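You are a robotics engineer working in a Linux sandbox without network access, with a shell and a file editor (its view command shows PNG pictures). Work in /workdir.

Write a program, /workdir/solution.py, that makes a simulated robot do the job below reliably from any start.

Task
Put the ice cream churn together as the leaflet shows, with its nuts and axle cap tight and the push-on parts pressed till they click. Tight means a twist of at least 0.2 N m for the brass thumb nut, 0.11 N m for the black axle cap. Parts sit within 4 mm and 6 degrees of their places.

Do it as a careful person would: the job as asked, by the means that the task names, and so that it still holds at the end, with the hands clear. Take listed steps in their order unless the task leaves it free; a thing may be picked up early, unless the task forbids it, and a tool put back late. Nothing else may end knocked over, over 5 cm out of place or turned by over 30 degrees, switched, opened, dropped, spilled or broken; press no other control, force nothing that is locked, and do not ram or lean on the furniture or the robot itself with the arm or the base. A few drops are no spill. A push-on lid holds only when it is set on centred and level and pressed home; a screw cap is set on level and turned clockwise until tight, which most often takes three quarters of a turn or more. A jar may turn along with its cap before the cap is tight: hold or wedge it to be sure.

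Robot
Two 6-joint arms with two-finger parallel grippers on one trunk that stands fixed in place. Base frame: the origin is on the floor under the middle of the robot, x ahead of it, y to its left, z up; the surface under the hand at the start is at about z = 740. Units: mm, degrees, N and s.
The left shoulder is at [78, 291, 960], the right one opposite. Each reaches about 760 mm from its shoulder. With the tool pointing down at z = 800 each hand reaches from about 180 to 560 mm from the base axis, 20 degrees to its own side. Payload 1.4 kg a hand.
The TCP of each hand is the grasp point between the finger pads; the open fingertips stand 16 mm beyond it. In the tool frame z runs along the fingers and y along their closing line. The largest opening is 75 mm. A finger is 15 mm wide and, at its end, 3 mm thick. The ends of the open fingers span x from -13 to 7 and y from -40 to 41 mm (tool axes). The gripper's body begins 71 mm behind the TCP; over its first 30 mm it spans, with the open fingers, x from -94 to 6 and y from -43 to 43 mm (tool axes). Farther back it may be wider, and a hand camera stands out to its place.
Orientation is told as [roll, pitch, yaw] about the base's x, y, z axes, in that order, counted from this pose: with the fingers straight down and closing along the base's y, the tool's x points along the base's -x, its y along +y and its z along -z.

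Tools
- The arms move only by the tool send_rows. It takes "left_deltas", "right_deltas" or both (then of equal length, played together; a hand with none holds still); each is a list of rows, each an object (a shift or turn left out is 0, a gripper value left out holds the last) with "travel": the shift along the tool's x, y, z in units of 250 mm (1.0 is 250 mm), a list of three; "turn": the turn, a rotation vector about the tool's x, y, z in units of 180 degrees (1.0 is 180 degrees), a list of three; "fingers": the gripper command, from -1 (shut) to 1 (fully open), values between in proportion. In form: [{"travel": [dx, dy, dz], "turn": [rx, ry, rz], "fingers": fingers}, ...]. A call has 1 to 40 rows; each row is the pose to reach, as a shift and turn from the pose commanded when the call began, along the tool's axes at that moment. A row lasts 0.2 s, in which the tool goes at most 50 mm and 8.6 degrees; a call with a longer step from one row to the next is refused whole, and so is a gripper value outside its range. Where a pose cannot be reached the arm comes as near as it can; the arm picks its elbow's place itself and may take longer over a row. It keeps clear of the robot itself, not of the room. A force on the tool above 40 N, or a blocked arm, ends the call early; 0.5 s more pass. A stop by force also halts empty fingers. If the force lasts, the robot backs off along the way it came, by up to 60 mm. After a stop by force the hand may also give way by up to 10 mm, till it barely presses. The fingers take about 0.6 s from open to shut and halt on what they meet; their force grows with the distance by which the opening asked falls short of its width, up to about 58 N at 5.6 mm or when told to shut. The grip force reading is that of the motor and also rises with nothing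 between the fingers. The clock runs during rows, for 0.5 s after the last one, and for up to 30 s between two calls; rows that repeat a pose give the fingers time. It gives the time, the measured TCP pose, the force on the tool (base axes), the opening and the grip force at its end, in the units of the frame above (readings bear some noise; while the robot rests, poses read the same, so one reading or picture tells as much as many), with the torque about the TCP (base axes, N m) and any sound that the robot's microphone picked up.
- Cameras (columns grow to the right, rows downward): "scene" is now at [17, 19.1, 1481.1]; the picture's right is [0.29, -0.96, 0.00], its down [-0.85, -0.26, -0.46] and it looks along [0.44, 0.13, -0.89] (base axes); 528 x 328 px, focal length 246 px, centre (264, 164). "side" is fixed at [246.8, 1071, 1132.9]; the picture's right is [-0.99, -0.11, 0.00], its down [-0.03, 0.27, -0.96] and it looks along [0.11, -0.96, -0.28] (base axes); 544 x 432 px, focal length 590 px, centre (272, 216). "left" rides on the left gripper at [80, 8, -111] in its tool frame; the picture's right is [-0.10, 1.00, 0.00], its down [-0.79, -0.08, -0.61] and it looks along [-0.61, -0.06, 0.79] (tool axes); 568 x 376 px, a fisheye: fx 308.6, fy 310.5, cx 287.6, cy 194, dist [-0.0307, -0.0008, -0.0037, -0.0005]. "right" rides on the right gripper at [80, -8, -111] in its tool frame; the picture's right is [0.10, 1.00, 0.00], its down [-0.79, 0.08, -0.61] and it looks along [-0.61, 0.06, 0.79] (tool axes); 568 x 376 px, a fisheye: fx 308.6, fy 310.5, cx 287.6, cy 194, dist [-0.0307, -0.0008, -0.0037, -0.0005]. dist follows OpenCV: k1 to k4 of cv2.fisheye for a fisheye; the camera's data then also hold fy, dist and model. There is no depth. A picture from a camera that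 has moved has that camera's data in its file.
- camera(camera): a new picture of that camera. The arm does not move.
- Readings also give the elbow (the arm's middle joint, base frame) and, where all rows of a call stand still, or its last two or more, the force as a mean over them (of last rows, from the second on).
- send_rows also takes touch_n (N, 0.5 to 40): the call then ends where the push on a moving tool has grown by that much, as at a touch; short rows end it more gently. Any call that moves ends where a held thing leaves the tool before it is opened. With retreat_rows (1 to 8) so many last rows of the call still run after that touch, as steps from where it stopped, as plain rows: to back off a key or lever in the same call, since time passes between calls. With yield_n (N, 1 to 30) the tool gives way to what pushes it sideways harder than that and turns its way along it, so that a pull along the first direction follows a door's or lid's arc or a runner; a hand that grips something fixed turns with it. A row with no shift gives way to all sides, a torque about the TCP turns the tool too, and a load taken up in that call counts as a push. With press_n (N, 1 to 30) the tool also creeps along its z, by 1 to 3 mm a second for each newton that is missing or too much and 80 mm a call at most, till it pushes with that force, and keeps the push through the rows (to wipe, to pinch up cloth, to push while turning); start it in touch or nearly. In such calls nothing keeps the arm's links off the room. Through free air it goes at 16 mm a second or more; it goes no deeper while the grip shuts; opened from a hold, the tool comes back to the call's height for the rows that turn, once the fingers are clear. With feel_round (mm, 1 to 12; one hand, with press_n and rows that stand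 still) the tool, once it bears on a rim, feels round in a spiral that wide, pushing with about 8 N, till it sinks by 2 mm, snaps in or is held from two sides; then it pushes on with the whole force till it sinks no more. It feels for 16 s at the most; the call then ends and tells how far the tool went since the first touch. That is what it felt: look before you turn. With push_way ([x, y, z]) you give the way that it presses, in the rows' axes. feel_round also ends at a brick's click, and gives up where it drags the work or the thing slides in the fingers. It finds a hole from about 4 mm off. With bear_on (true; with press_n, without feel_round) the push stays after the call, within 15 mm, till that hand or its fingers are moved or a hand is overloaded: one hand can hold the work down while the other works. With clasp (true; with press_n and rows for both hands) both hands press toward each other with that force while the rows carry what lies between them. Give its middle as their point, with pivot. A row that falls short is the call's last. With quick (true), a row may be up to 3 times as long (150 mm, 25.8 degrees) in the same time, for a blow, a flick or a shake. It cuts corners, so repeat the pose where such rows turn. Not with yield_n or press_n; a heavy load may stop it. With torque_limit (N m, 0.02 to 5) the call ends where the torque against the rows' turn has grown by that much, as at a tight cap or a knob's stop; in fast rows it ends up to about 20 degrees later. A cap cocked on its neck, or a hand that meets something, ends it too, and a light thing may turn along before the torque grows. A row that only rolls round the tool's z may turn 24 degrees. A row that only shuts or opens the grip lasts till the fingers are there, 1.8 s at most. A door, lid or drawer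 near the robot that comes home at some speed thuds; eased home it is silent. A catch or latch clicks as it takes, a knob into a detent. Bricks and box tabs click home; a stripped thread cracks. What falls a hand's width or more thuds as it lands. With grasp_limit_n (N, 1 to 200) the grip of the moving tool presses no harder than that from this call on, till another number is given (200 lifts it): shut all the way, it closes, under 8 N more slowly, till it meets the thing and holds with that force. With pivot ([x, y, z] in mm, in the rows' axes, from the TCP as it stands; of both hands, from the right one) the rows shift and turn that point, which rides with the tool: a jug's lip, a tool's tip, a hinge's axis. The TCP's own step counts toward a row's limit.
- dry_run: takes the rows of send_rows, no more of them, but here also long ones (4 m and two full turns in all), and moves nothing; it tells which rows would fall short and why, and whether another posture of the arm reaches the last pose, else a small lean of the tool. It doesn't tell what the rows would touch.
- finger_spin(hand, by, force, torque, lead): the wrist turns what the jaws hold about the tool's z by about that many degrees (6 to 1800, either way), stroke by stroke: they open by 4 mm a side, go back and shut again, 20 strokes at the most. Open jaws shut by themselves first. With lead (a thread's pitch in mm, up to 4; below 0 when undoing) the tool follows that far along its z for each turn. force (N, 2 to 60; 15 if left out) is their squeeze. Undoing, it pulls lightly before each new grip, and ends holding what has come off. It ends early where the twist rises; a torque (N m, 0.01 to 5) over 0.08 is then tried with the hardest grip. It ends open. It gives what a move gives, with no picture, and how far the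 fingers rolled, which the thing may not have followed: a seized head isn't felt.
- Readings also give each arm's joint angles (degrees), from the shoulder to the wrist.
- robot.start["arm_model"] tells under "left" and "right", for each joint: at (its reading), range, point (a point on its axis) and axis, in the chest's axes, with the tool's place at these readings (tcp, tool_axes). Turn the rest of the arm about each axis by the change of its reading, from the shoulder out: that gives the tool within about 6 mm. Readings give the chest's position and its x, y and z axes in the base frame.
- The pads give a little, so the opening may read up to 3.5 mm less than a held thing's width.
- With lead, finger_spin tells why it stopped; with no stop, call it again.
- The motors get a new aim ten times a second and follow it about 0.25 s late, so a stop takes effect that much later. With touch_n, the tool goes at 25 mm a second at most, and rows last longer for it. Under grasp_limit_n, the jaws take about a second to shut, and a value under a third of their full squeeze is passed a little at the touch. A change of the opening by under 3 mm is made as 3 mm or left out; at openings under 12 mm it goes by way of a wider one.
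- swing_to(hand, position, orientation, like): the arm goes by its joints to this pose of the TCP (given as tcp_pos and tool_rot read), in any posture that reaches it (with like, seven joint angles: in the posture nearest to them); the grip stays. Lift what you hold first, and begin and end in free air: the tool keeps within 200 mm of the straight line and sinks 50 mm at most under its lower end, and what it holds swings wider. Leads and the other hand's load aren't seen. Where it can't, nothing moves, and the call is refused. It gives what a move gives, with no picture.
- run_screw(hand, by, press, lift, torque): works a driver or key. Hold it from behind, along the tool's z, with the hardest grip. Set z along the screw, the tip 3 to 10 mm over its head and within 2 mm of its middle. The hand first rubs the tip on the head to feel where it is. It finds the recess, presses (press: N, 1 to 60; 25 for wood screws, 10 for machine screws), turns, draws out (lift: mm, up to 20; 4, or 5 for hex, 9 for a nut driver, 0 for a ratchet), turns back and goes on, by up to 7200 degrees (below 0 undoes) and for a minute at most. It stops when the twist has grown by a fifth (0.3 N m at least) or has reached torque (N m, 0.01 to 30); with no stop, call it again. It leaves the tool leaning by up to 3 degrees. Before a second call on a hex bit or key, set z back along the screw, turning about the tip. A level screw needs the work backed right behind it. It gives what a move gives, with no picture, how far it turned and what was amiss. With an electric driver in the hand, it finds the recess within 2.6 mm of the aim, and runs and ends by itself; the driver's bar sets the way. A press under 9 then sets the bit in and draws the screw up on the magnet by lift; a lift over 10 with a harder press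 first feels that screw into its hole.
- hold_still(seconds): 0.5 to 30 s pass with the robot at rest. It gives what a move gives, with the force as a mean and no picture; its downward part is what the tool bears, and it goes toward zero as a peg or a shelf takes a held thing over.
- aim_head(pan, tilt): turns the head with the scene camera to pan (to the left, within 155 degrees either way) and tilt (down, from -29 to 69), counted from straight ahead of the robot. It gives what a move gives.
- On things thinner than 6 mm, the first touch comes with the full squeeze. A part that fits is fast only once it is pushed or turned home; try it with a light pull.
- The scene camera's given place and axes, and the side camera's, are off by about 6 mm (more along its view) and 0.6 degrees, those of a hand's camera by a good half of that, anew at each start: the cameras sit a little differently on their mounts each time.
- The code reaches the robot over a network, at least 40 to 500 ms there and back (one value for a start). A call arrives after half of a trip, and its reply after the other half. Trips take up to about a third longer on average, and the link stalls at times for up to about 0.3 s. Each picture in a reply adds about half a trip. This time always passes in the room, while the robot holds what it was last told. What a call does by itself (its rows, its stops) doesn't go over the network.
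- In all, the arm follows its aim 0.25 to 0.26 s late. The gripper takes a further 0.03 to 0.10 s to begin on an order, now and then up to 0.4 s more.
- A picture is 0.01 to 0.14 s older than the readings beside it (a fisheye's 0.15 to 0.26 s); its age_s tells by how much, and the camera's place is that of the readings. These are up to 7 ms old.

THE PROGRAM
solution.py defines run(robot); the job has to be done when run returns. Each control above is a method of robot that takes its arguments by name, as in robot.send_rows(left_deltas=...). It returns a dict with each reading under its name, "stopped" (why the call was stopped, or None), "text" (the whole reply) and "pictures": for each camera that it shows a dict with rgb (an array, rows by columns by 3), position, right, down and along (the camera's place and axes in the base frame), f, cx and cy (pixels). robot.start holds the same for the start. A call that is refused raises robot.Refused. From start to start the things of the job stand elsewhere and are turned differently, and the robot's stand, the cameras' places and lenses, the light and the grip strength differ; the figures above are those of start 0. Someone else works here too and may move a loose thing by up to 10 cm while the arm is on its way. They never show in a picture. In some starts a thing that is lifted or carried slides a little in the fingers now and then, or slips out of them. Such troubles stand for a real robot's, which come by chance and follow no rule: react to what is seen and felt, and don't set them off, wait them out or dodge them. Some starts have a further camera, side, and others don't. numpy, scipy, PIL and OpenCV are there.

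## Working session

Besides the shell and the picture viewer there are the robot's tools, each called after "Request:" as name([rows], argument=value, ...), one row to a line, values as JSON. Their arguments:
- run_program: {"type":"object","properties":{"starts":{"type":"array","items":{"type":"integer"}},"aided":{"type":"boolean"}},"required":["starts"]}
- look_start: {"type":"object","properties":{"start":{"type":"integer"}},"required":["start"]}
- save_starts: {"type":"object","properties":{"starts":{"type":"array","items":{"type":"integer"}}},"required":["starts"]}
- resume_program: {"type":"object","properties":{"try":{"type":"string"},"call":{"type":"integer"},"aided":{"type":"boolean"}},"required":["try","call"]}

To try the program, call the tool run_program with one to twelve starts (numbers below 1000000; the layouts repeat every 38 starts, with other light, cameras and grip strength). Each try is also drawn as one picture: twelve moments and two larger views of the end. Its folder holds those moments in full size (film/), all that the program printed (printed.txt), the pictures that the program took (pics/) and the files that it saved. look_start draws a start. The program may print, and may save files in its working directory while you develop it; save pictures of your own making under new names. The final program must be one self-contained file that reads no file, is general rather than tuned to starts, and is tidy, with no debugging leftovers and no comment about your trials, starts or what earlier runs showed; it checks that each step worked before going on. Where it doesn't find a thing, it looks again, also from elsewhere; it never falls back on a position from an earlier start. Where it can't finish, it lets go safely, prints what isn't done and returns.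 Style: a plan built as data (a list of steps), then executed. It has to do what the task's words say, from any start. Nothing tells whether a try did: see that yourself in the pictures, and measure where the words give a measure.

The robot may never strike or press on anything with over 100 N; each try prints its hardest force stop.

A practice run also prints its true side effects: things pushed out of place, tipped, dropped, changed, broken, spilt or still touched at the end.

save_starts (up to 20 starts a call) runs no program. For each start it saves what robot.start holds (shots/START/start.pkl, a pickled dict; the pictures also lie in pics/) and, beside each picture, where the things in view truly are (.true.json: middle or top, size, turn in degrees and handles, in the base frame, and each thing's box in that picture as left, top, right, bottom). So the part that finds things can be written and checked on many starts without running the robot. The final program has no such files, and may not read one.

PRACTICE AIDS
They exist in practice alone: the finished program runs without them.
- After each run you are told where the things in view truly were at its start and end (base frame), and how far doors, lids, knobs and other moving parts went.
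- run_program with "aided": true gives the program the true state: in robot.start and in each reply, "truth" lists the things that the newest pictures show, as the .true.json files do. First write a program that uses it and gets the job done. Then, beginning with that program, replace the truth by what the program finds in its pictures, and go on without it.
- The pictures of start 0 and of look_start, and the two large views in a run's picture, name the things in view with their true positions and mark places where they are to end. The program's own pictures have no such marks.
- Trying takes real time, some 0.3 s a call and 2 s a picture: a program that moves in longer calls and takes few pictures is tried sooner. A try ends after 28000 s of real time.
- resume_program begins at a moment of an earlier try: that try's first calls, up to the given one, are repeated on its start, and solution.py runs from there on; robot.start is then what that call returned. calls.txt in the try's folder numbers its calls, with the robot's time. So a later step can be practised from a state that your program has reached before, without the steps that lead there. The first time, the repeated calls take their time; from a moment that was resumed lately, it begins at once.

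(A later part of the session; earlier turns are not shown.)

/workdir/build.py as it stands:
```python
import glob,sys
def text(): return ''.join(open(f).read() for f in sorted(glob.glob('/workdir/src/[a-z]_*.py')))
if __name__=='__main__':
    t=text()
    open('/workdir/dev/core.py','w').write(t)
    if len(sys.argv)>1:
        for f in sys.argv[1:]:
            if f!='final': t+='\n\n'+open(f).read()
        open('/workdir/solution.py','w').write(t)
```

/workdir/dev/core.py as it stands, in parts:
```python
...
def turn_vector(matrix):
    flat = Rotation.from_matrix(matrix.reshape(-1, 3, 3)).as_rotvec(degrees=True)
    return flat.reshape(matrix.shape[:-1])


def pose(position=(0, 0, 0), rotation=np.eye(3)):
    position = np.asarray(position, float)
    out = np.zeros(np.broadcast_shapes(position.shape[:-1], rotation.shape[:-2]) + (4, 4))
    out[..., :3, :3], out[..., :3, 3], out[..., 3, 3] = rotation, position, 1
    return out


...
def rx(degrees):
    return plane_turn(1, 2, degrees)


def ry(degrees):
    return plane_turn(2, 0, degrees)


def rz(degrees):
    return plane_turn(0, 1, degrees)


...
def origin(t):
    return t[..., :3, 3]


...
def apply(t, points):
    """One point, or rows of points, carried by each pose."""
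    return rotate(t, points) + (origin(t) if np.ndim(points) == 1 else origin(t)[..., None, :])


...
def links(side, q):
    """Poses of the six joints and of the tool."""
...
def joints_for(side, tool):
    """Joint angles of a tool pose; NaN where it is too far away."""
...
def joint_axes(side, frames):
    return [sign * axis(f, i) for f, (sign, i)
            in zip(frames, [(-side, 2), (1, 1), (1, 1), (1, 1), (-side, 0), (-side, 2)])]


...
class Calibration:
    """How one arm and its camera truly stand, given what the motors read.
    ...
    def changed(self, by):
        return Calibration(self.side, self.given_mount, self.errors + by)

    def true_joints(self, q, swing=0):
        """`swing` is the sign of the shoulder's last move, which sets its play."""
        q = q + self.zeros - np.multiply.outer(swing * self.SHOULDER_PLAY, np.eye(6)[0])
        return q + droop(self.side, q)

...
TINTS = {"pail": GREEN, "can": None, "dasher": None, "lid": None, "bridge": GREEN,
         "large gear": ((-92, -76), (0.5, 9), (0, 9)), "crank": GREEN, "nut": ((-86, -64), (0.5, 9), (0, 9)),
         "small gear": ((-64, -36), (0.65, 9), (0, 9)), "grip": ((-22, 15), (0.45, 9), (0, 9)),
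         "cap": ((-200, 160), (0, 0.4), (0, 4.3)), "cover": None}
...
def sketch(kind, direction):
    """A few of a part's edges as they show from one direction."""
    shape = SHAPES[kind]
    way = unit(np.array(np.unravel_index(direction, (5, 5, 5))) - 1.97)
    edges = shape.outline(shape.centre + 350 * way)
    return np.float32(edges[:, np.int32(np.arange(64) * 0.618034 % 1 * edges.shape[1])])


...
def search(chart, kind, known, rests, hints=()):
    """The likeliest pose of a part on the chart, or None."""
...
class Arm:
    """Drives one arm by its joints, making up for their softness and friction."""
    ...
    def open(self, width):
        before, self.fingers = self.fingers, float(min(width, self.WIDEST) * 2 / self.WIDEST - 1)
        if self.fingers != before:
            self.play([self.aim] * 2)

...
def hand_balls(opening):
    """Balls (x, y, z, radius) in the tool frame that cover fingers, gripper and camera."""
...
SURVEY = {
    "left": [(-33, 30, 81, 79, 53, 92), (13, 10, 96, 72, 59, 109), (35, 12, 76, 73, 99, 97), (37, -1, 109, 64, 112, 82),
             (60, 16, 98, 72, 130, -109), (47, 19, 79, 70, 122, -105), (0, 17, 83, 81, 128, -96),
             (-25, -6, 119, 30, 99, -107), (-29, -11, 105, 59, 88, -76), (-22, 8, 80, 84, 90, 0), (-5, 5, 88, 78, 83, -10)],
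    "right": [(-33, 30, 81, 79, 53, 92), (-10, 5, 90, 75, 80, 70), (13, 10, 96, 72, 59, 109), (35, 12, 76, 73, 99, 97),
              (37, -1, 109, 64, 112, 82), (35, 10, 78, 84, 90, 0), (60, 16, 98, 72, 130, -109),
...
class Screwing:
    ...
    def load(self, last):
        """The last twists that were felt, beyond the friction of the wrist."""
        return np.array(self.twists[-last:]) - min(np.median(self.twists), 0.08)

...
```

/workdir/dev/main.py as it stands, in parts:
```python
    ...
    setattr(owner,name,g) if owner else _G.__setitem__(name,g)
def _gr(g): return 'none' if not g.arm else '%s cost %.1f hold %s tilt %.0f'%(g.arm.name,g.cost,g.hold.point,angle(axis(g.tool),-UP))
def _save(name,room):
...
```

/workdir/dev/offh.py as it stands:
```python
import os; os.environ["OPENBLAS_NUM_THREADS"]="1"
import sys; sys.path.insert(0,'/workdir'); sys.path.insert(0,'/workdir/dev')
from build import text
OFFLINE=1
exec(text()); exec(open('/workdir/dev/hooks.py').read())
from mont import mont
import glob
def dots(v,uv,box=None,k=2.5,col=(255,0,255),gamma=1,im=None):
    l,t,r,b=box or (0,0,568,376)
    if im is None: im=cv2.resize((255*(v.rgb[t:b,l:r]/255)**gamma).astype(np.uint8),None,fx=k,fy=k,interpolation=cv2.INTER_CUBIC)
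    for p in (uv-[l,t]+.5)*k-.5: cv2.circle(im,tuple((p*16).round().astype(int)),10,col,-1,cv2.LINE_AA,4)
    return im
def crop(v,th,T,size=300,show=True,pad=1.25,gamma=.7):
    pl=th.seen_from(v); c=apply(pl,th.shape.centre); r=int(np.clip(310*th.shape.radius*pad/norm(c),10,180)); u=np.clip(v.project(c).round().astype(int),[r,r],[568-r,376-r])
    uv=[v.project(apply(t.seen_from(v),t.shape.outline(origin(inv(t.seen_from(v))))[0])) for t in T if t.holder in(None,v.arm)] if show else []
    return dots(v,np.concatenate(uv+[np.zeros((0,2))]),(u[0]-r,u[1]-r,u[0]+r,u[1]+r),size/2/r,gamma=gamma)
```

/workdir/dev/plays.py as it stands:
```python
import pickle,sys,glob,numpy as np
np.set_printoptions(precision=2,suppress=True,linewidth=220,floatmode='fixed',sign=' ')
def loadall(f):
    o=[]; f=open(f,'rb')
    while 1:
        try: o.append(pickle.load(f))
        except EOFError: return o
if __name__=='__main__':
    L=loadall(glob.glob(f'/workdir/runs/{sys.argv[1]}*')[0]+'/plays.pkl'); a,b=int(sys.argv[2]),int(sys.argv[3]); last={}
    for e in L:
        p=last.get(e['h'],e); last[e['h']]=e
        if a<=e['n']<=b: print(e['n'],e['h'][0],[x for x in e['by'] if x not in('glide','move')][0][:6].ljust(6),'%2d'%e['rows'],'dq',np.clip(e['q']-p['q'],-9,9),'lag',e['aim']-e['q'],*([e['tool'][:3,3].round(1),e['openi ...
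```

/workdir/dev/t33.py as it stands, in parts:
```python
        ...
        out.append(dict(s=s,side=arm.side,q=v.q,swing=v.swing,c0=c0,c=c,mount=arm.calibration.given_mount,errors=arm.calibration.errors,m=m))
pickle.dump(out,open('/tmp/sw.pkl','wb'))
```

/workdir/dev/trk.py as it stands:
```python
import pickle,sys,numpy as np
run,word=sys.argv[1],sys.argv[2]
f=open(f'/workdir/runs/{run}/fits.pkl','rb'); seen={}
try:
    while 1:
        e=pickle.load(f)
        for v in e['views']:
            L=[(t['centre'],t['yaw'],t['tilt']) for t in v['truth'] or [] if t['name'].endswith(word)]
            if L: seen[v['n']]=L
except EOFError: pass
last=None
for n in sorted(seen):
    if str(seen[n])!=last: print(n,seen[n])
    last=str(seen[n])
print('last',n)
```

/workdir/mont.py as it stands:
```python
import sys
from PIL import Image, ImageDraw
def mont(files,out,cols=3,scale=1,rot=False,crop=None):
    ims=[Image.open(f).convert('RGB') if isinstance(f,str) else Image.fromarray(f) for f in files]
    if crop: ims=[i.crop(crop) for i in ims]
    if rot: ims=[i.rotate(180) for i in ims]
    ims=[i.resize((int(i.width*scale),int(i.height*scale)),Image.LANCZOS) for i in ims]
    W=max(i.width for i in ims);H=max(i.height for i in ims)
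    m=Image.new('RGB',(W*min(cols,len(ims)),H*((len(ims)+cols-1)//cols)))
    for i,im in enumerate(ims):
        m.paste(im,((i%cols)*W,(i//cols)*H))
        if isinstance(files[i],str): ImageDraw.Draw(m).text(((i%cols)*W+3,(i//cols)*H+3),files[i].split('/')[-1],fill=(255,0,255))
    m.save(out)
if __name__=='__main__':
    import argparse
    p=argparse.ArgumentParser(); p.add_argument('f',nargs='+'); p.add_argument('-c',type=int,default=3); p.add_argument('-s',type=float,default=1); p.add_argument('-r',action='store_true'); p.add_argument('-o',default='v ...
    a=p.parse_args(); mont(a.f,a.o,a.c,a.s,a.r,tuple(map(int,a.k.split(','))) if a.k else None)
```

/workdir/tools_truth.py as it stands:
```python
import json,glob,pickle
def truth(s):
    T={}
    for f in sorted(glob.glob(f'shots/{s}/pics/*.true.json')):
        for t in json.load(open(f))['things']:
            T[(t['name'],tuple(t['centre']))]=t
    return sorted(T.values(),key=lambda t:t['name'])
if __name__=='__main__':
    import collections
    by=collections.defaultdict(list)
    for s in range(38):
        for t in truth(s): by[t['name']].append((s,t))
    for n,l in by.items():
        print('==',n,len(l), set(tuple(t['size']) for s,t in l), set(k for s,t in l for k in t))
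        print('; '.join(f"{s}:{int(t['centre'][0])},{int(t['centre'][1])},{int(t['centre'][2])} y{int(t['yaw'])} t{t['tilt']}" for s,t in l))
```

```bash
cd /workdir/dev && cat > t35.py <<'E'
from offh import *
from scipy.optimize import least_squares
D=pickle.load(open('/tmp/sw.pkl','rb'))
def jac(side,q):
    f=links(side,q); ax=joint_axes(side,f)
    return f[-1],np.stack([np.concatenate([np.radians(np.cross(a,origin(f[-1])-origin(fr))),a],-1) for a,fr in zip(ax,f)],-1)
def model(cal,a,q,swing,it,L=8.6,damp=0):
    side=cal.side; q=cal.true_joints(q,swing); target=cal.stand@links(side,q)[-1]; q=q+a*np.eye(6)[0]; dq=0*q
    for _ in range(it):
        t,J=jac(side,q+dq); e=np.concatenate([origin(target)-origin(t),turn_vector(target[...,:3,:3]@np.swapaxes(t[...,:3,:3],-1,-2))],-1)
        dq=dq+np.linalg.solve(J,e[...,None])[...,0]; dq=dq*np.minimum(1,L/abs(dq).max(-1,keepdims=True))
    return links(side,q+dq)[-1]@cal.mount
for key in (('34',-1),('37',-1),('8',1),('8',-1),('34',1),('37',1)):
    G=[d for d in D if (d['s'],d['side'])==key]; cal=Calibration(key[1],G[0]['mount'],G[0]['errors'])
    Q=np.array([d['q'] for d in G]); S=np.array([d['swing'] for d in G]); C=np.array([d['c'] for d in G])
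    def res(x,it):
        c=model(cal.changed(x[2:]),x[0],Q,S,it,8.6+x[1]*.01)
        return np.c_[apply(C,[0,0,200])-apply(c,[0,0,200]),5*turn_vector(C[:,:3,:3]@np.swapaxes(c[:,:3,:3],1,2))]
    for it in (1,2,3):
        r=least_squares(lambda x:np.r_[res(x,it).ravel(),x[0],x[1],x[2:]/Calibration.SPREAD*5],np.zeros(20),loss='soft_l1')
        R=res(r.x,it); print(key,it,'a %.2f'%r.x[0],'rms',np.sqrt((R**2).mean(0)).round(1),'cost %.1f'%r.cost)
        if it<3 and key in(('37',-1),): print(np.c_[Q[:,2],R].round(1))
E
python3 t35.py
```

```text
('34', -1) 1 a -0.48 rms [1.1 1.4 0.5 1.  1.4 1.3] cost 42.8
('34', -1) 2 a -0.42 rms [2.1 1.5 0.5 1.  1.3 1.3] cost 46.9
('34', -1) 3 a -0.50 rms [1.1 1.5 0.9 1.1 1.4 1.4] cost 43.7
('37', -1) 1 a -1.20 rms [0.9 1.8 1.7 1.9 1.9 1.2] cost 67.9
[[86.6  0.3 -1.1  0.1  1.   1.1 -1. ]
 [78.8 -0.5  1.7 -0.3  1.6 -1.5  0.5]
 [70.7  1.2 -0.7 -0.4  0.5 -0.7  0.2]
 [60.4 -0.   1.9  0.3  0.2 -0.8  1.3]
 [51.8 -0.5  2.5  1.2 -0.9 -2.   1.6]
 [41.6 -0.6  2.3  0.8 -0.8 -1.2  1.6]
 [32.9 -0.6  2.3  1.3 -1.4 -0.9  1.7]
 [25.6 -0.5  2.   0.6 -1.2 -0.1  1.3]
 [21.2  0.4 -0.8  0.7 -2.2 -0.8 -0.2]
 [25.2  2.5 -1.  -3.  -1.4  4.2  0.1]
 [27.9  1.1 -0.9 -1.4  1.3  1.  -0.3]
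 [38.   0.1 -1.5 -1.2  1.   0.  -1.3]
 [50.7  0.4 -1.5 -2.  -0.8  1.2 -1.3]
 [62.7  0.5 -1.8 -3.   1.6  2.9 -1.2]
 [74.   0.5 -2.8 -3.9  5.8  3.4 -2.3]]
('37', -1) 2 a -1.09 rms [1.7 1.8 1.8 1.9 1.9 1.2] cost 72.5
[[86.6  0.2 -0.5 -0.2  1.   1.3 -1. ]
 [78.8 -0.7  2.2 -0.5  1.6 -1.4  0.5]
 [70.7  1.1 -0.3 -0.5  0.5 -0.6  0.3]
 [60.4 -0.1  2.2  0.2  0.2 -0.8  1.4]
 [51.8 -0.5  2.7  1.2 -0.9 -2.   1.6]
 [41.6 -0.7  2.4  0.8 -0.8 -1.2  1.6]
 [32.9 -0.6  2.3  1.4 -1.5 -0.9  1.7]
 [25.6 -0.5  1.9  0.8 -1.3 -0.2  1.3]
 [21.2  5.7 -0.5  1.7 -2.2 -0.8 -0.4]
 [25.2  2.5 -1.1 -2.6 -1.5  4.1  0.1]
 [27.9  1.1 -1.  -1.2  1.3  1.  -0.4]
 [38.   0.  -1.5 -1.1  1.   0.  -1.3]
 [50.7  0.3 -1.4 -1.9 -0.9  1.2 -1.3]
 [62.7  0.4 -1.5 -3.   1.5  3.  -1.2]
 [74.   0.3 -2.4 -3.9  5.8  3.6 -2.3]]
('37', -1) 3 a -1.10 rms [0.9 2.  1.7 1.9 1.8 1.3] cost 69.8
('8', 1) 1 a -0.66 rms [0.3 0.7 0.4 0.6 0.9 0.7] cost 12.3
('8', 1) 2 a -0.59 rms [0.4 0.7 0.3 0.6 1.1 0.6] cost 12.4
('8', 1) 3 a -0.59 rms [0.4 0.7 0.3 0.6 1.1 0.6] cost 12.5
('8', -1) 1 a 0.04 rms [0.4 0.9 1.2 0.7 1.9 0.8] cost 40.0
('8', -1) 2 a 0.00 rms [0.4 0.9 1.2 0.7 1.9 0.8] cost 39.4
('8', -1) 3 a 0.00 rms [0.4 0.9 1.2 0.7 1.9 0.8] cost 39.4
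('34', 1) 1 a 0.15 rms [0.5 1.5 0.5 0.5 0.7 0.6] cost 20.3
('34', 1) 2 a 0.01 rms [0.4 1.5 0.5 0.5 0.7 0.6] cost 19.1
('34', 1) 3 a -0.00 rms [0.4 1.5 0.5 0.5 0.7 0.6] cost 19.1
('37', 1) 1 a -0.05 rms [0.8 0.9 0.9 0.3 1.  0.6] cost 16.4
('37', 1) 2 a -0.01 rms [0.7 0.9 0.8 0.3 1.  0.6] cost 14.4
('37', 1) 3 a -0.00 rms [0.7 0.9 0.8 0.3 1.  0.6] cost 14.3
```

```bash
cd /workdir && cat mont.py; ls shots | head -50 | tr '\n' ' '; ls shots/34 shots/34/pics; python3 - <<'E'
import json,glob
for s in (34,37):
    t=json.load(open(glob.glob(f'/workdir/shots/{s}/pics/*scene.true.json')[0]))
    L=t if isinstance(t,list) else t.get('things',t)
    print(s,[(x['name'],x.get('centre')) for x in L])
E
```

```text
import sys
from PIL import Image, ImageDraw
def mont(files,out,cols=3,scale=1,rot=False,crop=None):
    ims=[Image.open(f).convert('RGB') if isinstance(f,str) else Image.fromarray(f) for f in files]
    if crop: ims=[i.crop(crop) for i in ims]
    if rot: ims=[i.rotate(180) for i in ims]
    ims=[i.resize((int(i.width*scale),int(i.height*scale)),Image.LANCZOS) for i in ims]
    W=max(i.width for i in ims);H=max(i.height for i in ims)
    m=Image.new('RGB',(W*min(cols,len(ims)),H*((len(ims)+cols-1)//cols)))
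    for i,im in enumerate(ims):
        m.paste(im,((i%cols)*W,(i//cols)*H))
        if isinstance(files[i],str): ImageDraw.Draw(m).text(((i%cols)*W+3,(i//cols)*H+3),files[i].split('/')[-1],fill=(255,0,255))
    m.save(out)
if __name__=='__main__':
    import argparse
    p=argparse.ArgumentParser(); p.add_argument('f',nargs='+'); p.add_argument('-c',type=int,default=3); p.add_argument('-s',type=float,default=1); p.add_argument('-r',action='store_true'); p.add_argument('-o',default='v/a.png'); p.add_argument('-k',default=None)
    a=p.parse_args(); mont(a.f,a.o,a.c,a.s,a.r,tuple(map(int,a.k.split(','))) if a.k else None)
0 1 10 11 12 13 14 15 16 17 18 19 2 20 21 22 23 24 25 26 27 28 29 3 30 31 32 33 34 35 36 37 4 5 6 7 8 9 shots/34:
pics
start.pkl

shots/34/pics:
000_left.json
000_left.png
000_left.true.json
000_right.json
000_right.png
000_right.true.json
000_scene.json
000_scene.png
000_scene.true.json
000_side.json
000_side.png
000_side.true.json
34 [('wooden churn pail', [569.0, -9.0, 815.0]), ('cream can', [637.0, 351.0, 798.0]), ('white dasher', [614.0, 211.0, 818.0]), ('can lid', [527.0, 316.0, 759.0]), ('green gear bridge', [388.0, 289.0, 778.0]), ('large yellow gear', [424.0, -231.0, 762.0]), ('brass thumb nut', [343.0, -200.0, 755.0]), ('brass thumb nut', [531.0, -382.0, 755.0]), ('small orange gear', [385.0, -385.0, 753.0]), ('clear gear cover', [456.0, -326.0, 757.0]), ('green crank', [363.0, -291.0, 760.0]), ('black axle cap', [521.0, -334.0, 756.0]), ('red crank grip', [734.0, -247.0, 751.0]), ('blue gear board', [474.0, -292.0, 745.0])]
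37 [('wooden churn pail', [484.0, 172.0, 815.0]), ('cream can', [626.0, 523.0, 798.0]), ('white dasher', [650.0, 413.0, 818.0]), ('can lid', [531.0, 457.0, 759.0]), ('green gear bridge', [440.0, 452.0, 780.0]), ('large yellow gear', [470.0, -57.0, 762.0]), ('brass thumb nut', [388.0, -29.0, 755.0]), ('brass thumb nut', [334.0, -56.0, 750.0]), ('small orange gear', [374.0, -117.0, 753.0]), ('clear gear cover', [475.0, -174.0, 757.0]), ('green crank', [550.0, -79.0, 760.0]), ('black axle cap', [383.0, -228.0, 756.0]), ('red crank grip', [694.0, -65.0, 752.0]), ('blue gear board', [495.0, -125.0, 745.0]), ('grey can board', [539.0, 458.0, 747.0])]
```

```bash
cd /workdir && python3 - <<'E'
import pickle,numpy as np,cv2
from mont import mont
ims=[]
for s in range(38):
    st=pickle.load(open(f'shots/{s}/start.pkl','rb')); p=st['pictures']['scene']
    x,y=np.meshgrid(np.arange(1000,100,-6.),np.arange(1000,-1000,-6.),indexing='ij')
    P=np.stack([x,y,0*x+740],-1)-p['position']; z=P@p['along']
    u=P@p['right']/z*p['f']+p['cx']; v=P@p['down']/z*p['f']+p['cy']; u[z<50]=-9
    im=cv2.remap(np.asarray(p['rgb'],np.uint8),u.astype('f'),v.astype('f'),cv2.INTER_LINEAR)
    for yy in (-600,-500,0,700): c=int((1000-yy)/6); im[::4,c]=(255,0,255)
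    cv2.putText(im,str(s),(2,14),0,.5,(255,255,0),1); ims.append(im)
mont(ims,'v/a.png',5,1)
E
```

```text
(no output)
```

View /workdir/v/a.png

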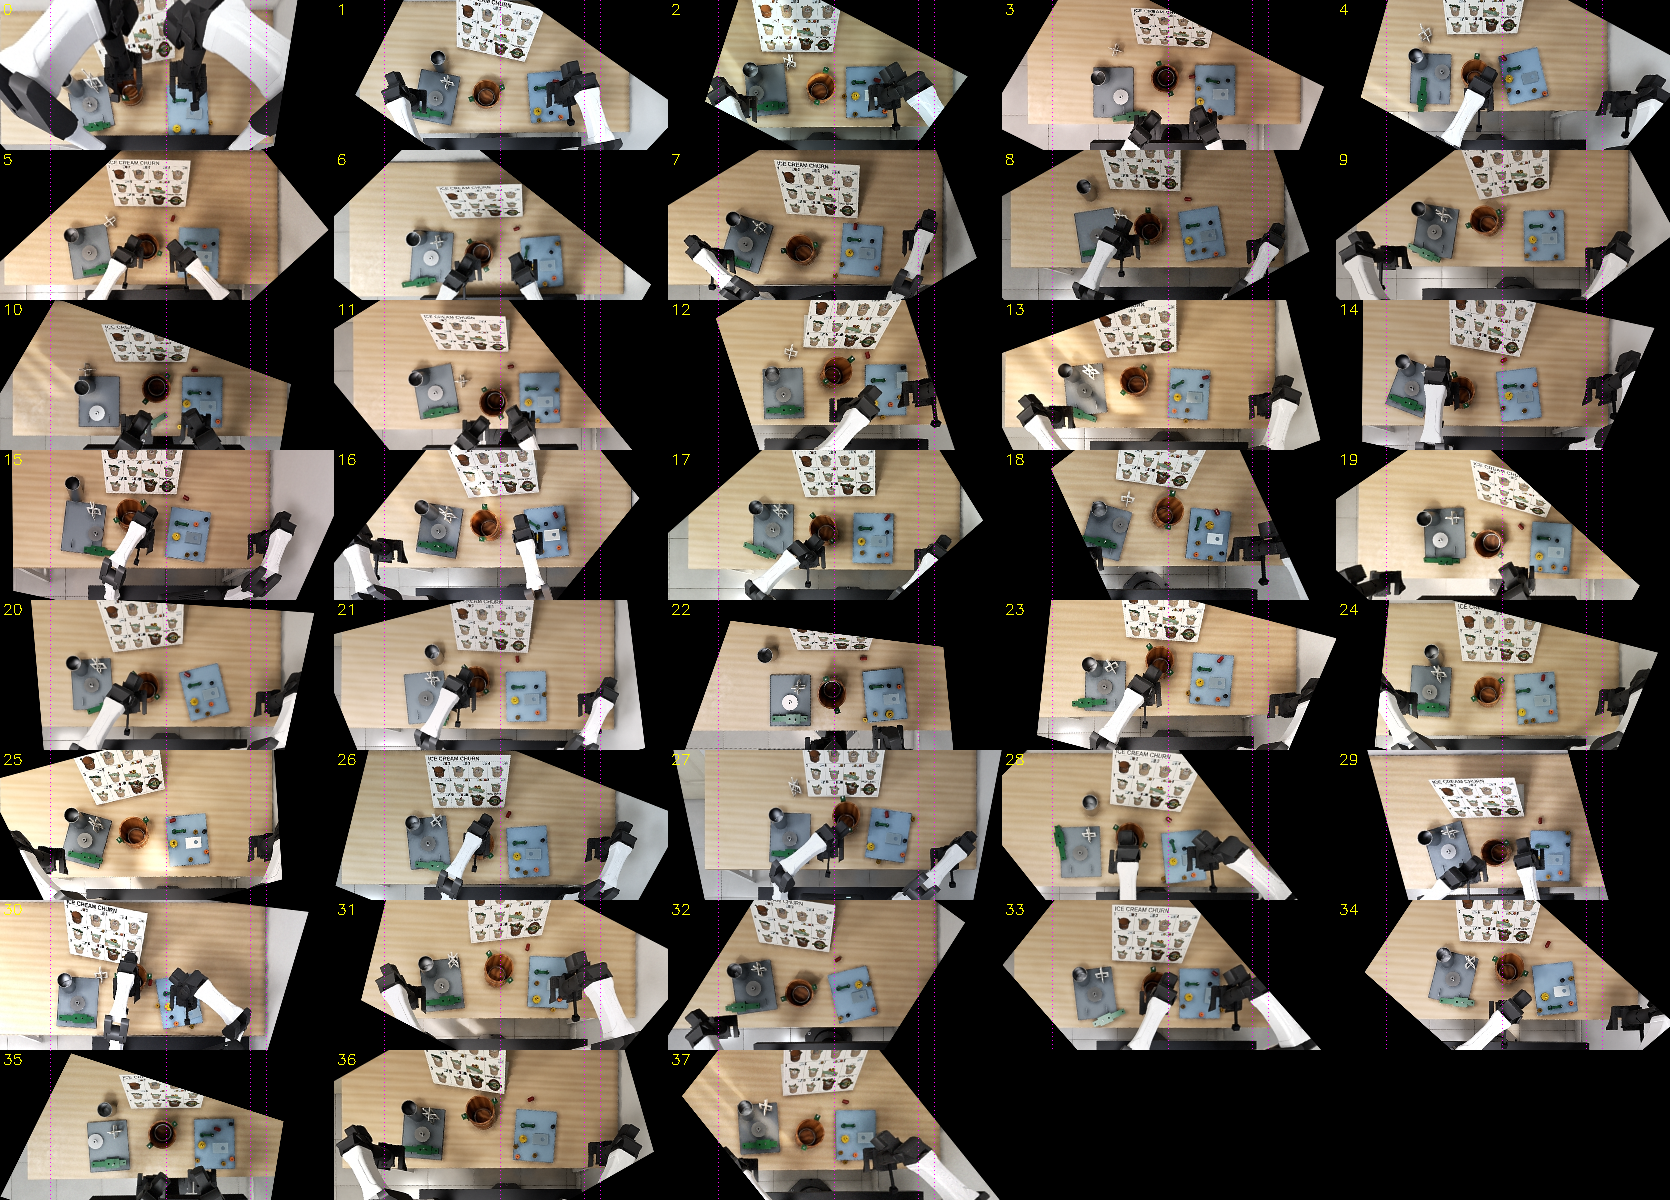

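```bash
cd /workdir/dev && cat > t36.py <<'E'
from offh import *
def ext(side,q):
    f=links(side,np.array(q,float)); b=hand_balls(75); p=apply(f[-1],b[:,:3]); fa=np.linspace(origin(f[2]),origin(f[3]),6)
    return 'tcp %s miny %.0f fore %.0f minz %.0f maxx %.0f'%(origin(f[-1]).round(),(p[:,1]-b[:,3]).min(),fa[:,1].min()-50,(p[:,2]-b[:,3]).min(),(p[:,0]+b[:,3]).max())
print('park',ext(-1,Arm.PARKED))
for q in SURVEY['right']: print(q,ext(-1,q))
for q in [(-40,-5,100,80,90,0),(-40,-15,110,80,90,0),(-35,-20,115,80,90,0),(-45,-20,115,80,90,0),(20,48,27,85,90,100),(20,52,27,85,110,-100),(10,55,27,86,70,100)]: print(q,ext(-1,q))
for s in range(38):
    st=pickle.load(open(f'../shots/{s}/start.pkl','rb')); q=np.array(st['right_joint angles'])
    r,p,y=st['right_tool_rot']; q=joints_for(-1,pose(st['right_tcp_pos'])@rz(y)@ry(p)@rx(r)@ry(180))
    if q[0]<-10: print(s,q.round(),ext(-1,q))
print(np.__version__)
E
python3 t36.py
```

```text
park tcp [ 204. -471. 1018.] miny -570 fore -539 minz 1003 maxx 298
(-33, 30, 81, 79, 53, 92) tcp [ 446. -389.  979.] miny -565 fore -569 minz 957 maxx 492
(-10, 5, 90, 75, 80, 70) tcp [ 385. -287. 1032.] miny -400 fore -401 minz 1009 maxx 448
(13, 10, 96, 72, 59, 109) tcp [ 363. -106. 1016.] miny -279 fore -335 minz 996 maxx 430
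(35, 12, 76, 73, 99, 97) tcp [ 380.  -55. 1057.] miny -166 fore -307 minz 1029 maxx 443
(37, -1, 109, 64, 112, 82) tcp [ 309. -140.  962.] miny -222 fore -341 minz 943 maxx 381
(35, 10, 78, 84, 90, 0) tcp [ 304. -129. 1044.] miny -211 fore -312 minz 1029 maxx 400
(60, 16, 98, 72, 130, -109) tcp [349. -78. 994.] miny -120 fore -270 minz 968 maxx 376
(47, 19, 79, 70, 122, -105) tcp [ 429.  -86. 1049.] miny -127 fore -273 minz 1032 maxx 461
(40, -6, 119, 45, 99, -107) tcp [ 364. -133.  972.] miny -221 fore -355 minz 945 maxx 406
(25, -11, 105, 69, 88, -56) tcp [ 313. -216. 1024.] miny -336 fore -363 minz 1000 maxx 369
(8, 8, 82, 82, 83, 10) tcp [ 345. -232. 1040.] miny -305 fore -342 minz 1019 maxx 433
(-40, -5, 100, 80, 90, 0) tcp [ 231. -444. 1018.] miny -538 fore -508 minz 1003 maxx 330
(-40, -15, 110, 80, 90, 0) tcp [ 196. -414. 1010.] miny -509 fore -479 minz 995 maxx 295
(-35, -20, 115, 80, 90, 0) tcp [ 188. -390. 1003.] miny -481 fore -453 minz 988 maxx 287
(-45, -20, 115, 80, 90, 0) tcp [ 170. -410. 1003.] miny -507 fore -477 minz 988 maxx 267
(20, 48, 27, 85, 90, 100) tcp [ 540.  -79. 1035.] miny -190 fore -276 minz 1008 maxx 594
(20, 52, 27, 85, 110, -100) tcp [ 586. -213. 1023.] miny -278 fore -272 minz 1000 maxx 627
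(10, 55, 27, 86, 70, 100) tcp [ 558. -113.  996.] miny -265 fore -309 minz 975 maxx 617
4 [-28.   5.  95.  79.  91. -27.] tcp [ 279. -440.  996.] miny -503 fore -488 minz 981 maxx 376
7 [-21.   6.  94.  80.  90. -20.] tcp [ 295. -406.  998.] miny -470 fore -456 minz 984 maxx 393
8 [-30.   6.  95.  80.  91. -30.] tcp [ 272. -453.  997.] miny -516 fore -501 minz 982 maxx 370
9 [-35.   5.  95.  80.  90. -35.] tcp [ 258. -468.  999.] miny -532 fore -517 minz 984 maxx 355
13 [-25.   6.  95.  80.  91. -25.] tcp [ 286. -428.  998.] miny -490 fore -476 minz 983 maxx 383
14 [-17.   7.  94.  80.  91. -17.] tcp [ 304. -389.  997.] miny -453 fore -438 minz 982 maxx 401
15 [-27.   6.  95.  79.  91. -27.] tcp [ 281. -437.  996.] miny -500 fore -485 minz 981 maxx 378
17 [-36.   5.  95.  79.  91. -36.] tcp [ 253. -477.  998.] miny -540 fore -524 minz 983 maxx 350
20 [-31.   6.  94.  80.  91. -31.] tcp [ 272. -454.  998.] miny -517 fore -502 minz 983 maxx 369
21 [-27.   5.  95.  79.  91. -27.] tcp [ 280. -439.  997.] miny -502 fore -486 minz 982 maxx 377
23 [-36.   5.  96.  79.  91. -35.] tcp [ 256. -475.  997.] miny -537 fore -522 minz 982 maxx 353
24 [-31.   5.  96.  79.  91. -31.] tcp [ 267. -455.  997.] miny -518 fore -503 minz 982 maxx 364
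25 [-25.   6.  94.  79.  91. -25.] tcp [ 287. -428.  997.] miny -492 fore -477 minz 982 maxx 384
26 [-26.   6.  95.  79.  91. -26.] tcp [ 283. -435.  997.] miny -498 fore -482 minz 982 maxx 380
27 [-45.   4.  96.  79.  90. -45.] tcp [ 222. -508.  998.] miny -571 fore -556 minz 984 maxx 319
32 [-26.   6.  95.  80.  90. -26.] tcp [ 283. -432.  998.] miny -495 fore -481 minz 983 maxx 380
34 [-40.   4.  97.  79.  91. -40.] tcp [ 238. -490.  997.] miny -553 fore -538 minz 982 maxx 335
36 [-30.   5.  95.  79.  91. -30.] tcp [ 272. -450.  998.] miny -513 fore -497 minz 983 maxx 369
2.3.5
```

```bash
cd /workdir && grep -H -E "left the tool|slipped|thud|follow \[.*" runs/03[12]_start*/log.txt | awk '{print}' | grep -v follow | cut -c1-220; echo; grep -H "follow" runs/03[12]_start*/log.txt | python3 -c "
import sys,re
for l in sys.stdin:
    v=[float(x) for x in re.search(r'\[(.*)\]',l).group(1).split()]
    if sum(x*x for x in v[:3])>9 or sum(x*x for x in v[3:])>36: print(l.strip()[5:])
"; python3 dev/trk.py 032_start8 'green crank' | tail -12;  python3 dev/trk.py 032_start12 'green crank' | tail -12; cat dev/p1.py
```

```text
runs/031_start5/log.txt: 990  1933       said ['heard: thud']
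runs/032_start24/log.txt: 576  1899       said ['heard: thud', 'stopped in row 8 (left hand): the held thing left the tool; the commanded pose is now the measured one']
runs/032_start24/log.txt: 577  1900 !! trouble the left arm was stopped: stopped in row 8 (left hand): the held thing left the tool; the commanded pose is now the measured one ['approach', 'go', 'move', 'lead', 'glide', 
runs/032_start34/log.txt: 714  1312       said ['stopped in row 5 (right hand): the held thing left the tool; the commanded pose is now the measured one']
runs/032_start34/log.txt: 715  1312 !! trouble the right arm was stopped: stopped in row 5 (right hand): the held thing left the tool; the commanded pose is now the measured one ['fetch', 'pick', 'rise', 'lead', 'glide',
runs/032_start4/log.txt: 543  1039       said ['heard: thud']
runs/032_start4/log.txt: 545  1041       said ['heard: thud, thud']

4 [([532.0, -144.0, 760.0], 9.0, 0)]
740 [([533.0, -143.0, 760.0], 10.0, 0)]
873 [([534.0, -143.0, 761.0], 8.0, 1)]
877 [([340.0, 80.0, 941.0], -158.0, 3)]
885 [([338.0, 80.0, 912.0], -157.0, 1)]
895 [([338.0, 82.0, 910.0], -156.0, 1)]
936 [([338.0, 81.0, 910.0], -156.0, 1)]
981 [([338.0, 82.0, 910.0], -157.0, 1)]
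1079 [([338.0, 82.0, 910.0], -157.0, 2)]
1089 [([335.0, 80.0, 910.0], -151.0, 2)]
last 1104
316 [([500.0, -228.0, 760.0], 0.0, 0)]
646 [([500.0, -229.0, 760.0], 0.0, 0)]
773 [([500.0, -228.0, 760.0], 0.0, 0)]
859 [([502.0, -228.0, 761.0], -1.0, 1)]
863 [([371.0, 39.0, 940.0], 128.0, 1)]
872 [([371.0, 39.0, 912.0], 129.0, 1)]
881 [([371.0, 40.0, 910.0], 129.0, 1)]
933 [([371.0, 40.0, 910.0], 128.0, 1)]
979 [([371.0, 40.0, 910.0], 129.0, 1)]
1053 [([369.0, 41.0, 910.0], 132.0, 1)]
1063 [([370.0, 41.0, 910.0], 132.0, 2)]
last 1067
exec(open('/workdir/dev/offh.py').read())
os.chdir('/workdir'); from tools_truth import truth as truth_of
NAMES={'wooden churn pail':'pail','cream can':'can','white dasher':'dasher','can lid':'lid','green gear bridge':'bridge','brass thumb nut':'nut','large yellow gear':'large gear','small orange gear':'small gear','clear gear cover':'cover','green crank':'crank','red crank grip':'grip','black axle cap':'cap'}
SIZES={'pail':75,'can':50,'dasher':69.5,'lid':11,'bridge':25,'nut':7.5,'large gear':14,'small gear':5,'cover':9.5,'crank':12.5,'grip':19,'cap':8}
class Fake: pass
def world(s,gy=0):
    r=Fake(); r.start=pickle.load(open(f'shots/{s}/start.pkl','rb')); room=Room(r); T=truth_of(s)
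    for a in room.arms: a.q=Arm.PARKED
    room.spots=Chart([],(150,-650),(880,750)).spots; P=room.spots
    blue=[t for t in T if 'blue' in t['name']][0]; bare=P[...,0]>blue['centre'][0]-175
    for t in T:
        k=NAMES.get(t['name'])
        if 'board' in t['name']:
            p=apply(inv(pose(t['centre'])@rz(t['yaw'])),P); bare&=~((abs(p[...,0])<120)&(abs(p[...,1])<150))
        if k:
            R=rz(t['yaw']-90*(k=='crank'))
            if k=='grip': R=rz(t['yaw']+gy)@LYING
            th=Thing(k,pose(t['centre'])@R@at(-28.5*(k=='crank'),0,-SIZES[k])); th.pose[2,3]=max(th.pose[2,3],740); room.things.append(th)
    room.bare=3*cv2.distanceTransform(np.pad(np.uint8(bare),1),cv2.DIST_L2,5)[1:-1,1:-1]
    p=room.mounted('pail'); room.things.append(Thing('leaflet',at(blue['centre'][0]+250,origin(p.pose)[1]+20,TABLE)))
    return room
def f(s):
    room=world(s,90*(s%4)); o=f'{s}:'; t0=time.time()
    for st in PLAN:
        b=better_pail_place(room); pail=room.mounted('pail')
        if b is not None:
            g=plan_grasp(room,pail,pail.pose,b[None],5,room.arms); d=untwist(inv(pail.pose)@b)
            o+=f" [drag {norm(d[:2]):.0f}/{d[5]:.0f} c{g.cost:.0f} L{norm(origin(b)[:2]-[60,300]):.0f} R{norm(origin(b)[:2]-[60,-300]):.0f}]"
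            if g.arm:
                D=b@inv(pail.pose)
                for t in room.churn: t.pose=D@t.pose
        th=[t for t in room.things if t.kind==st.part and not t.mounted][0]; seats=st.seats(room); o+=' '+st.part[:2]
        for i in range(3):
            g=plan_move(room,th,seats,st.rise,room.arms)
            if not g.arm: o+='=FAIL'; break
            o+=f"{g.arm.name[0].upper()}{g.cost:.0f}"
            if g.ends is seats: o+=f"/{angle(axis(g.tool),-UP):.0f}"; break
            th.pose=g.ends[0]; o+='>'
        th.pose=seats[np.argmin(strain(g.arm,seats@g.tool,st.rise))] if g.arm else seats[0]; th.mounted=True
        if st.torque:
            try: a,tools=plan_stroke(room,th,th.pose); o+=f"({a.name[0]}{3*len(tools)-3}/{angle(axis(tools[0]),-UP):.0f})"
            except Trouble: o+='(NOSTROKE)'
    print(o,f'{time.time()-t0:.0f}s',flush=True)
if __name__=='__main__':
    import multiprocessing as mp
    with mp.Pool(2) as p: p.map(f,[int(a) for a in sys.argv[1:]] or range(38),1)Traceback (most recent call last):
  File "<string>", line 4, in <module>
    v=[float(x) for x in re.search(r'\[(.*)\]',l).group(1).split()]
       ~~~~~^^^
ValueError: could not convert string to float: "'carry_out',"
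```

```bash
cd /workdir && grep -H "    follow" runs/03[12]_start*/log.txt | python3 -c "
import sys,re
for l in sys.stdin:
    v=[float(x) for x in re.search(r'\[(.*)\]',l).group(1).split()]
    if sum(x*x for x in v[:3])>9 or sum(x*x for x in v[3:])>36: print(l.strip()[5:])
"; dev/lg.sh 032_34 700 760 | cut -c1-210 | head -50; cat dev/lg.sh
```

```text
032_start15/log.txt: 145   306     follow [ 3.5  0.6  1.5 -0.1 -3.3  0.7] m 0.51
032_start19/log.txt: 758  2353     follow [-6.1  0.1  1.3 -0.1 -8.1 -0. ] m 0.22
032_start19/log.txt: 775  2413     follow [-2.6  0.  -4.4 -0.5 -5.5  0.1] m 0.19
032_start19/log.txt: 793  2476     follow [  5.2   0.1   1.7   0.5 -11.   -0.3] m 0.25
032_start19/log.txt: 798  2488     follow [ 2.6 -0.1 -0.7  0.3 -8.7 -0.1] m 0.50
032_start24/log.txt: 509  1704     follow [  1.3   0.1  -0.3   0.1 -26.8   0. ] m 0.59
032_start24/log.txt: 806  2550     follow [ 0.   0.2 -0.4 -0.3 -7.2  0. ] m 0.54
032_start34/log.txt: 740  1361     follow [ 0.7  0.1  3.3  0.  -1.2 -0.4] m 0.35
032_start8/log.txt: 936  1817     follow [14.1 -0.5 -4.5  0.3  1.8 -0.1] m 0.42
 705  1294  inspect cover (457.3 -328.9 757.9 y-83 t0.8 m0.46) T(456 -328 757 y-83 t0)
 705  1294  plan right cost 1.8 hold (0, 0, 12) tilt 15 direct
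 712  1308  hold cover (457.3 -329.1 757.9 y-83 t0.6 m0.48) T(456 -328 758 y-83 t0) lock 0.48 off [ 0.52 -0.14  0.04] 59.7
 714  1312       said ['stopped in row 5 (right hand): the held thing left the tool; the commanded pose is now the measured one']
 715  1312 !! trouble the right arm was stopped: stopped in row 5 (right hand): the held thing left the tool; the commanded pose is now the measured one ['fetch', 'pick', 'ris
 715  1312  recover
 715  1312  release cover (458.5 -329.1 789.8 y-82 t0.7 m0.51) T(457 -329 757 y-82 t0)
 725  1329  churn 0.38 pail (384.3 1.3 814.8 y65 t0.2 m0.53) T(383 1 815 y-115 t0) large gear (399.1 35.3 896.5 y-9 t0.1 m0.26) T(398 35 896 y12 t0)
 725  1329 == 8 cover cpu 65
 725  1329  plan right cost 1.8 hold (0, 0, 12) tilt 15 direct
 731  1343  inspect cover (458.0 -330.0 758.1 y-82 t0.1 m0.44) T(457 -329 757 y-82 t0)
 731  1343  plan right cost 1.8 hold (0, 0, 12) tilt 15 direct
 735  1351  hold cover (458.1 -330.2 758.0 y-82 t0.0 m0.47) T(456 -330 758 y-82 t0) lock 0.48 off [-0.14  1.2  -2.5 ] 59.7
 737  1353  picked [-0.4  0.2 -2.7 -0.4 -0.5  0. ] far -0.3 m 0.52
 737  1353 == fit cover cpu 66
 740  1361  approach cover (394.6 21.4 934.8 y64 t1.3 m0.35) T(394 20 934 y64 t1) drift [ 0.2 -0.6 -0.2  0.1  0.   0. ] q [ 44.  37.  61.  64.  83. -20.]
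 750  1379   poke aim [0.1 0.2 0. ] got [ 0.2  0.6 -3.   0. ] tilt 0.7 m 0.39/0.47 T(392 21 889 y65 t0)
 754  1385       said ['heard: snap']
 754  1385  release cover (391.8 22.5 885.1 y65 t1.1 m0.39) T(392 21 888 y65 t0)
#!/bin/bash
# lg.sh RUN_START FROM TO [extra grep -v pattern]
awk -v a=$2 -v b=$3 '$1>=a && $1<=b' /workdir/runs/${1/_/_start}/log.txt | grep -v -E "${4:-search |stroke|bear |lower|  follow}" | sed -e "s/\['.*'persist', /[/" | cut -c1-${W:-175}
```

```bash
cd /workdir && python3 - <<'E'
from tools_truth import truth
for s in range(38):
    T=truth(s); o=[]
    for t in T:
        if t['tilt']>3 and 'grip' not in t['name'] and 'leaf' not in t['name']: o.append((t['name'][-10:],t['centre'],t['tilt']))
        elif 'nut' in t['name'] and t['centre'][2]<753 or 'orange' in t['name'] and t['centre'][2]<752 or 'cap' in t['name'] and t['centre'][2]<754: o.append((t['name'][-10:],t['centre'],'low'))
    print(s,len(T),o)
E
```

```text
0 16 [(' thumb nut', [261.0, -257.0, 750.0], 25), ('ear bridge', [236.0, 437.0, 775.0], 9)]
1 15 [(' thumb nut', [440.0, -425.0, 750.0], 26), ('cream can', [601.0, 352.0, 794.0], 7)]
2 15 [(' thumb nut', [419.0, -44.0, 750.0], 24)]
3 15 [(' thumb nut', [285.0, -306.0, 750.0], 25)]
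4 15 [('ear bridge', [434.0, 473.0, 777.0], 10)]
5 15 [('ear bridge', [279.0, 376.0, 779.0], 4)]
6 16 [('ear bridge', [220.0, 482.0, 774.0], 13)]
7 15 [(' thumb nut', [236.0, 0.0, 747.0], 'low')]
8 15 []
9 15 [('ear bridge', [365.0, 479.0, 777.0], 9)]
10 15 [(' thumb nut', [250.0, -94.0, 750.0], 23)]
11 15 []
12 15 [(' thumb nut', [285.0, -254.0, 750.0], 24)]
13 15 [(' thumb nut', [285.0, -100.0, 750.0], 23), ('ear bridge', [317.0, 535.0, 776.0], 9)]
14 15 []
15 14 [('cream can', [727.0, 524.0, 795.0], 7), ('ear bridge', [379.0, 374.0, 775.0], 4)]
16 15 []
17 14 [('ear bridge', [394.0, 455.0, 778.0], 9)]
18 15 [('ear bridge', [437.0, 414.0, 778.0], 14)]
19 15 [('ear bridge', [343.0, 345.0, 772.0], 22)]
20 15 []
21 15 []
22 15 [(' thumb nut', [310.0, -175.0, 750.0], 25)]
23 15 [(' thumb nut', [418.0, -99.0, 750.0], 24), ('ear bridge', [369.0, 488.0, 778.0], 4)]
24 15 []
25 15 []
26 15 [('ear bridge', [293.0, 403.0, 777.0], 9)]
27 15 [(' thumb nut', [330.0, -249.0, 747.0], 'low'), (' thumb nut', [584.0, -454.0, 750.0], 25)]
28 15 [(' thumb nut', [237.0, 43.0, 747.0], 'low')]
29 15 [('ear bridge', [258.0, 271.0, 773.0], 16)]
30 15 [(' thumb nut', [241.0, -146.0, 750.0], 23), (' thumb nut', [363.0, 57.0, 750.0], 24)]
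31 15 [(' thumb nut', [336.0, -294.0, 750.0], 26)]
32 15 [('ear bridge', [363.0, 530.0, 779.0], 4)]
33 15 [(' thumb nut', [344.0, -305.0, 750.0], 25), ('ear bridge', [294.0, 369.0, 774.0], 12)]
34 14 [('ear bridge', [388.0, 289.0, 778.0], 10)]
35 15 []
36 15 []
37 15 [(' thumb nut', [334.0, -56.0, 750.0], 24)]
```

```bash
cd /workdir && dev/lg.sh 032_4 60 150 | head -30; python3 dev/plays.py 032_start4 85 100 | cut -c1-200; cd dev; python3 - <<'E'
from offh import *
for k in TINTS:
    for d in range(125):
        try: sketch(k,d)
        except Exception as e: print(k,np.unravel_index(d,(5,5,5)),repr(e)[:50])
E
```

```text
  61   123  hold pail (524.8 163.8 815.3 y-7 t0.1 m0.48) T(525 164 815 y-8 t0) lock 0.48 off [-1.79 -1.41 -0.97] 7.0
  68   142  release None
  78   158  churn 0.36 pail (432.6 101.4 815.6 y35 t0.2 m0.51) T(433 102 815 y35 t0)
  78   158  plan left cost 3.0 hold (0, 40.5, 91) tilt 30 direct
  84   170  inspect can (623.3 487.9 798.9 y-1 t0.1 m0.56) T(624 487 798 y-92 t0)
  84   170  plan left cost 3.0 hold (0, 40.5, 91) tilt 30 direct
  91   180 !! trouble the fingers did not get to the can ['persist', 'carry_out', 'fetch', 'pick', 'take_hold']
  91   180  recover
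  91   180  release None
 101   196  churn 0.54 pail (432.5 100.9 815.6 y35 t0.4 m0.50) T(433 102 815 y35 t0)
 101   196 == 0 can cpu 27
 101   196  plan left cost 3.0 hold (0, 40.5, 91) tilt 30 direct
 107   205  inspect can (623.2 488.1 798.5 y-1 t0.1 m0.47) T(624 487 798 y-92 t0)
 107   205  plan left cost 3.0 hold (0, 40.5, 91) tilt 30 direct
 115   219  hold can (623.0 488.1 798.5 y-1 t0.1 m0.50) T(624 488 798 y-91 t1) lock 0.53 off [-0.19  0.57  0.36] 3.8
 117   221  picked [-0.7  0.2  0.5  0.8  0.2 -0.4] far -1.1 m 0.37
 117   221 == fit can cpu 28
 120   227  approach can (431.1 106.4 905.8 y-70 t1.1 m0.54) T(430 108 905 y-161 t1) drift [ 0.2 -0.2  0.2  0.1  0.1 -0. ] q [22. 15. 95. 41. 89. -5.]
 134   258   poke aim [ 0.2 -0.   0. ] got [-0.7  0.5 -4.4 -0.3] tilt 0.6 m 0.66/0.51 T(431 102 804 y-161 t1)
 143   276   poke aim [ 0.3  0.2 -0.3] got [-0.2 -0.1 -9.   0.1] tilt 0.6 m 0.67/0.51 T(432 103 800 y-161 t0)
 146   280  release can (432.8 100.6 800.3 y-70 t0.6 m0.67) T(432 103 800 y-161 t0)
85 l open    2 dq [-0.09  0.03 -0.08  0.08 -0.31  0.01] lag [-0.18 -0.63 -0.98 -0.13 -0.21 -0.23]
86 l lead    5 dq [-1.20  7.15 -3.47  3.78  2.38  6.41] lag [-0.31  0.79 -0.33  0.28  0.33  0.19]
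88 l lead    6 dq [-0.93  5.31 -3.26 -2.27 -0.79 -1.11] lag [-0.23  1.00 -1.00  0.12 -0.42 -0.14]
89 l lead    5 dq [ 0.12  0.26 -0.55  0.51 -0.01 -0.03] lag [-0.04  0.74 -0.45  0.27  0.01  0.06]
90 l lead    6 dq [ 0.10 -0.02 -0.12  0.03  0.62  0.08] lag [-0.01  0.04  0.19 -0.05  0.26 -0.05]
91 l lead    4 dq [ 0.05 -0.01  1.14 -0.61 -0.04 -0.03] lag [ 0.04  0.03 -0.21  0.14  0.48  0.06]
92 l relax   2 dq [ 0.02 -0.03  0.03  0.00  0.01  0.02] lag [ 0.07  0.05 -0.05  0.07 -0.06  0.01]
93 l open    2 dq [ 0.01  0.12 -0.20  0.17 -0.03  0.03] lag [ 0.06 -0.08  0.15 -0.10 -0.03 -0.01]
94 l lead    9 dq [ 0.24 -0.11 -8.12  8.37  0.08  0.06] lag [ 0.24  0.95 -1.61  1.10  0.37  0.26]
95 l open    2 dq [ 0.02  0.05 -0.82  0.57  0.08 -0.01] lag [ 0.21  0.89 -0.80  0.52  0.29  0.27]
96 l lead   17 dq [ 9.00 -9.00  9.00  9.00 -9.00  9.00] lag [ 0.25 -1.49  1.62 -0.26 -0.23  0.06]
98 l lead   14 dq [-9.00 -4.57  6.22 -0.40 -1.83 -9.00] lag [-0.33 -1.05  0.51  0.06 -0.52 -0.64]
100 l lead   11 dq [ 3.27 -9.00  9.00 -8.19 -9.00  9.00] lag [ 0.38 -0.54 -0.06 -0.07 -0.39  0.20]
lid (2, 2, 0) IndexError('index 0 is out of bounds for axis 1 wi
lid (2, 2, 1) IndexError('index 0 is out of bounds for axis 1 wi
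```

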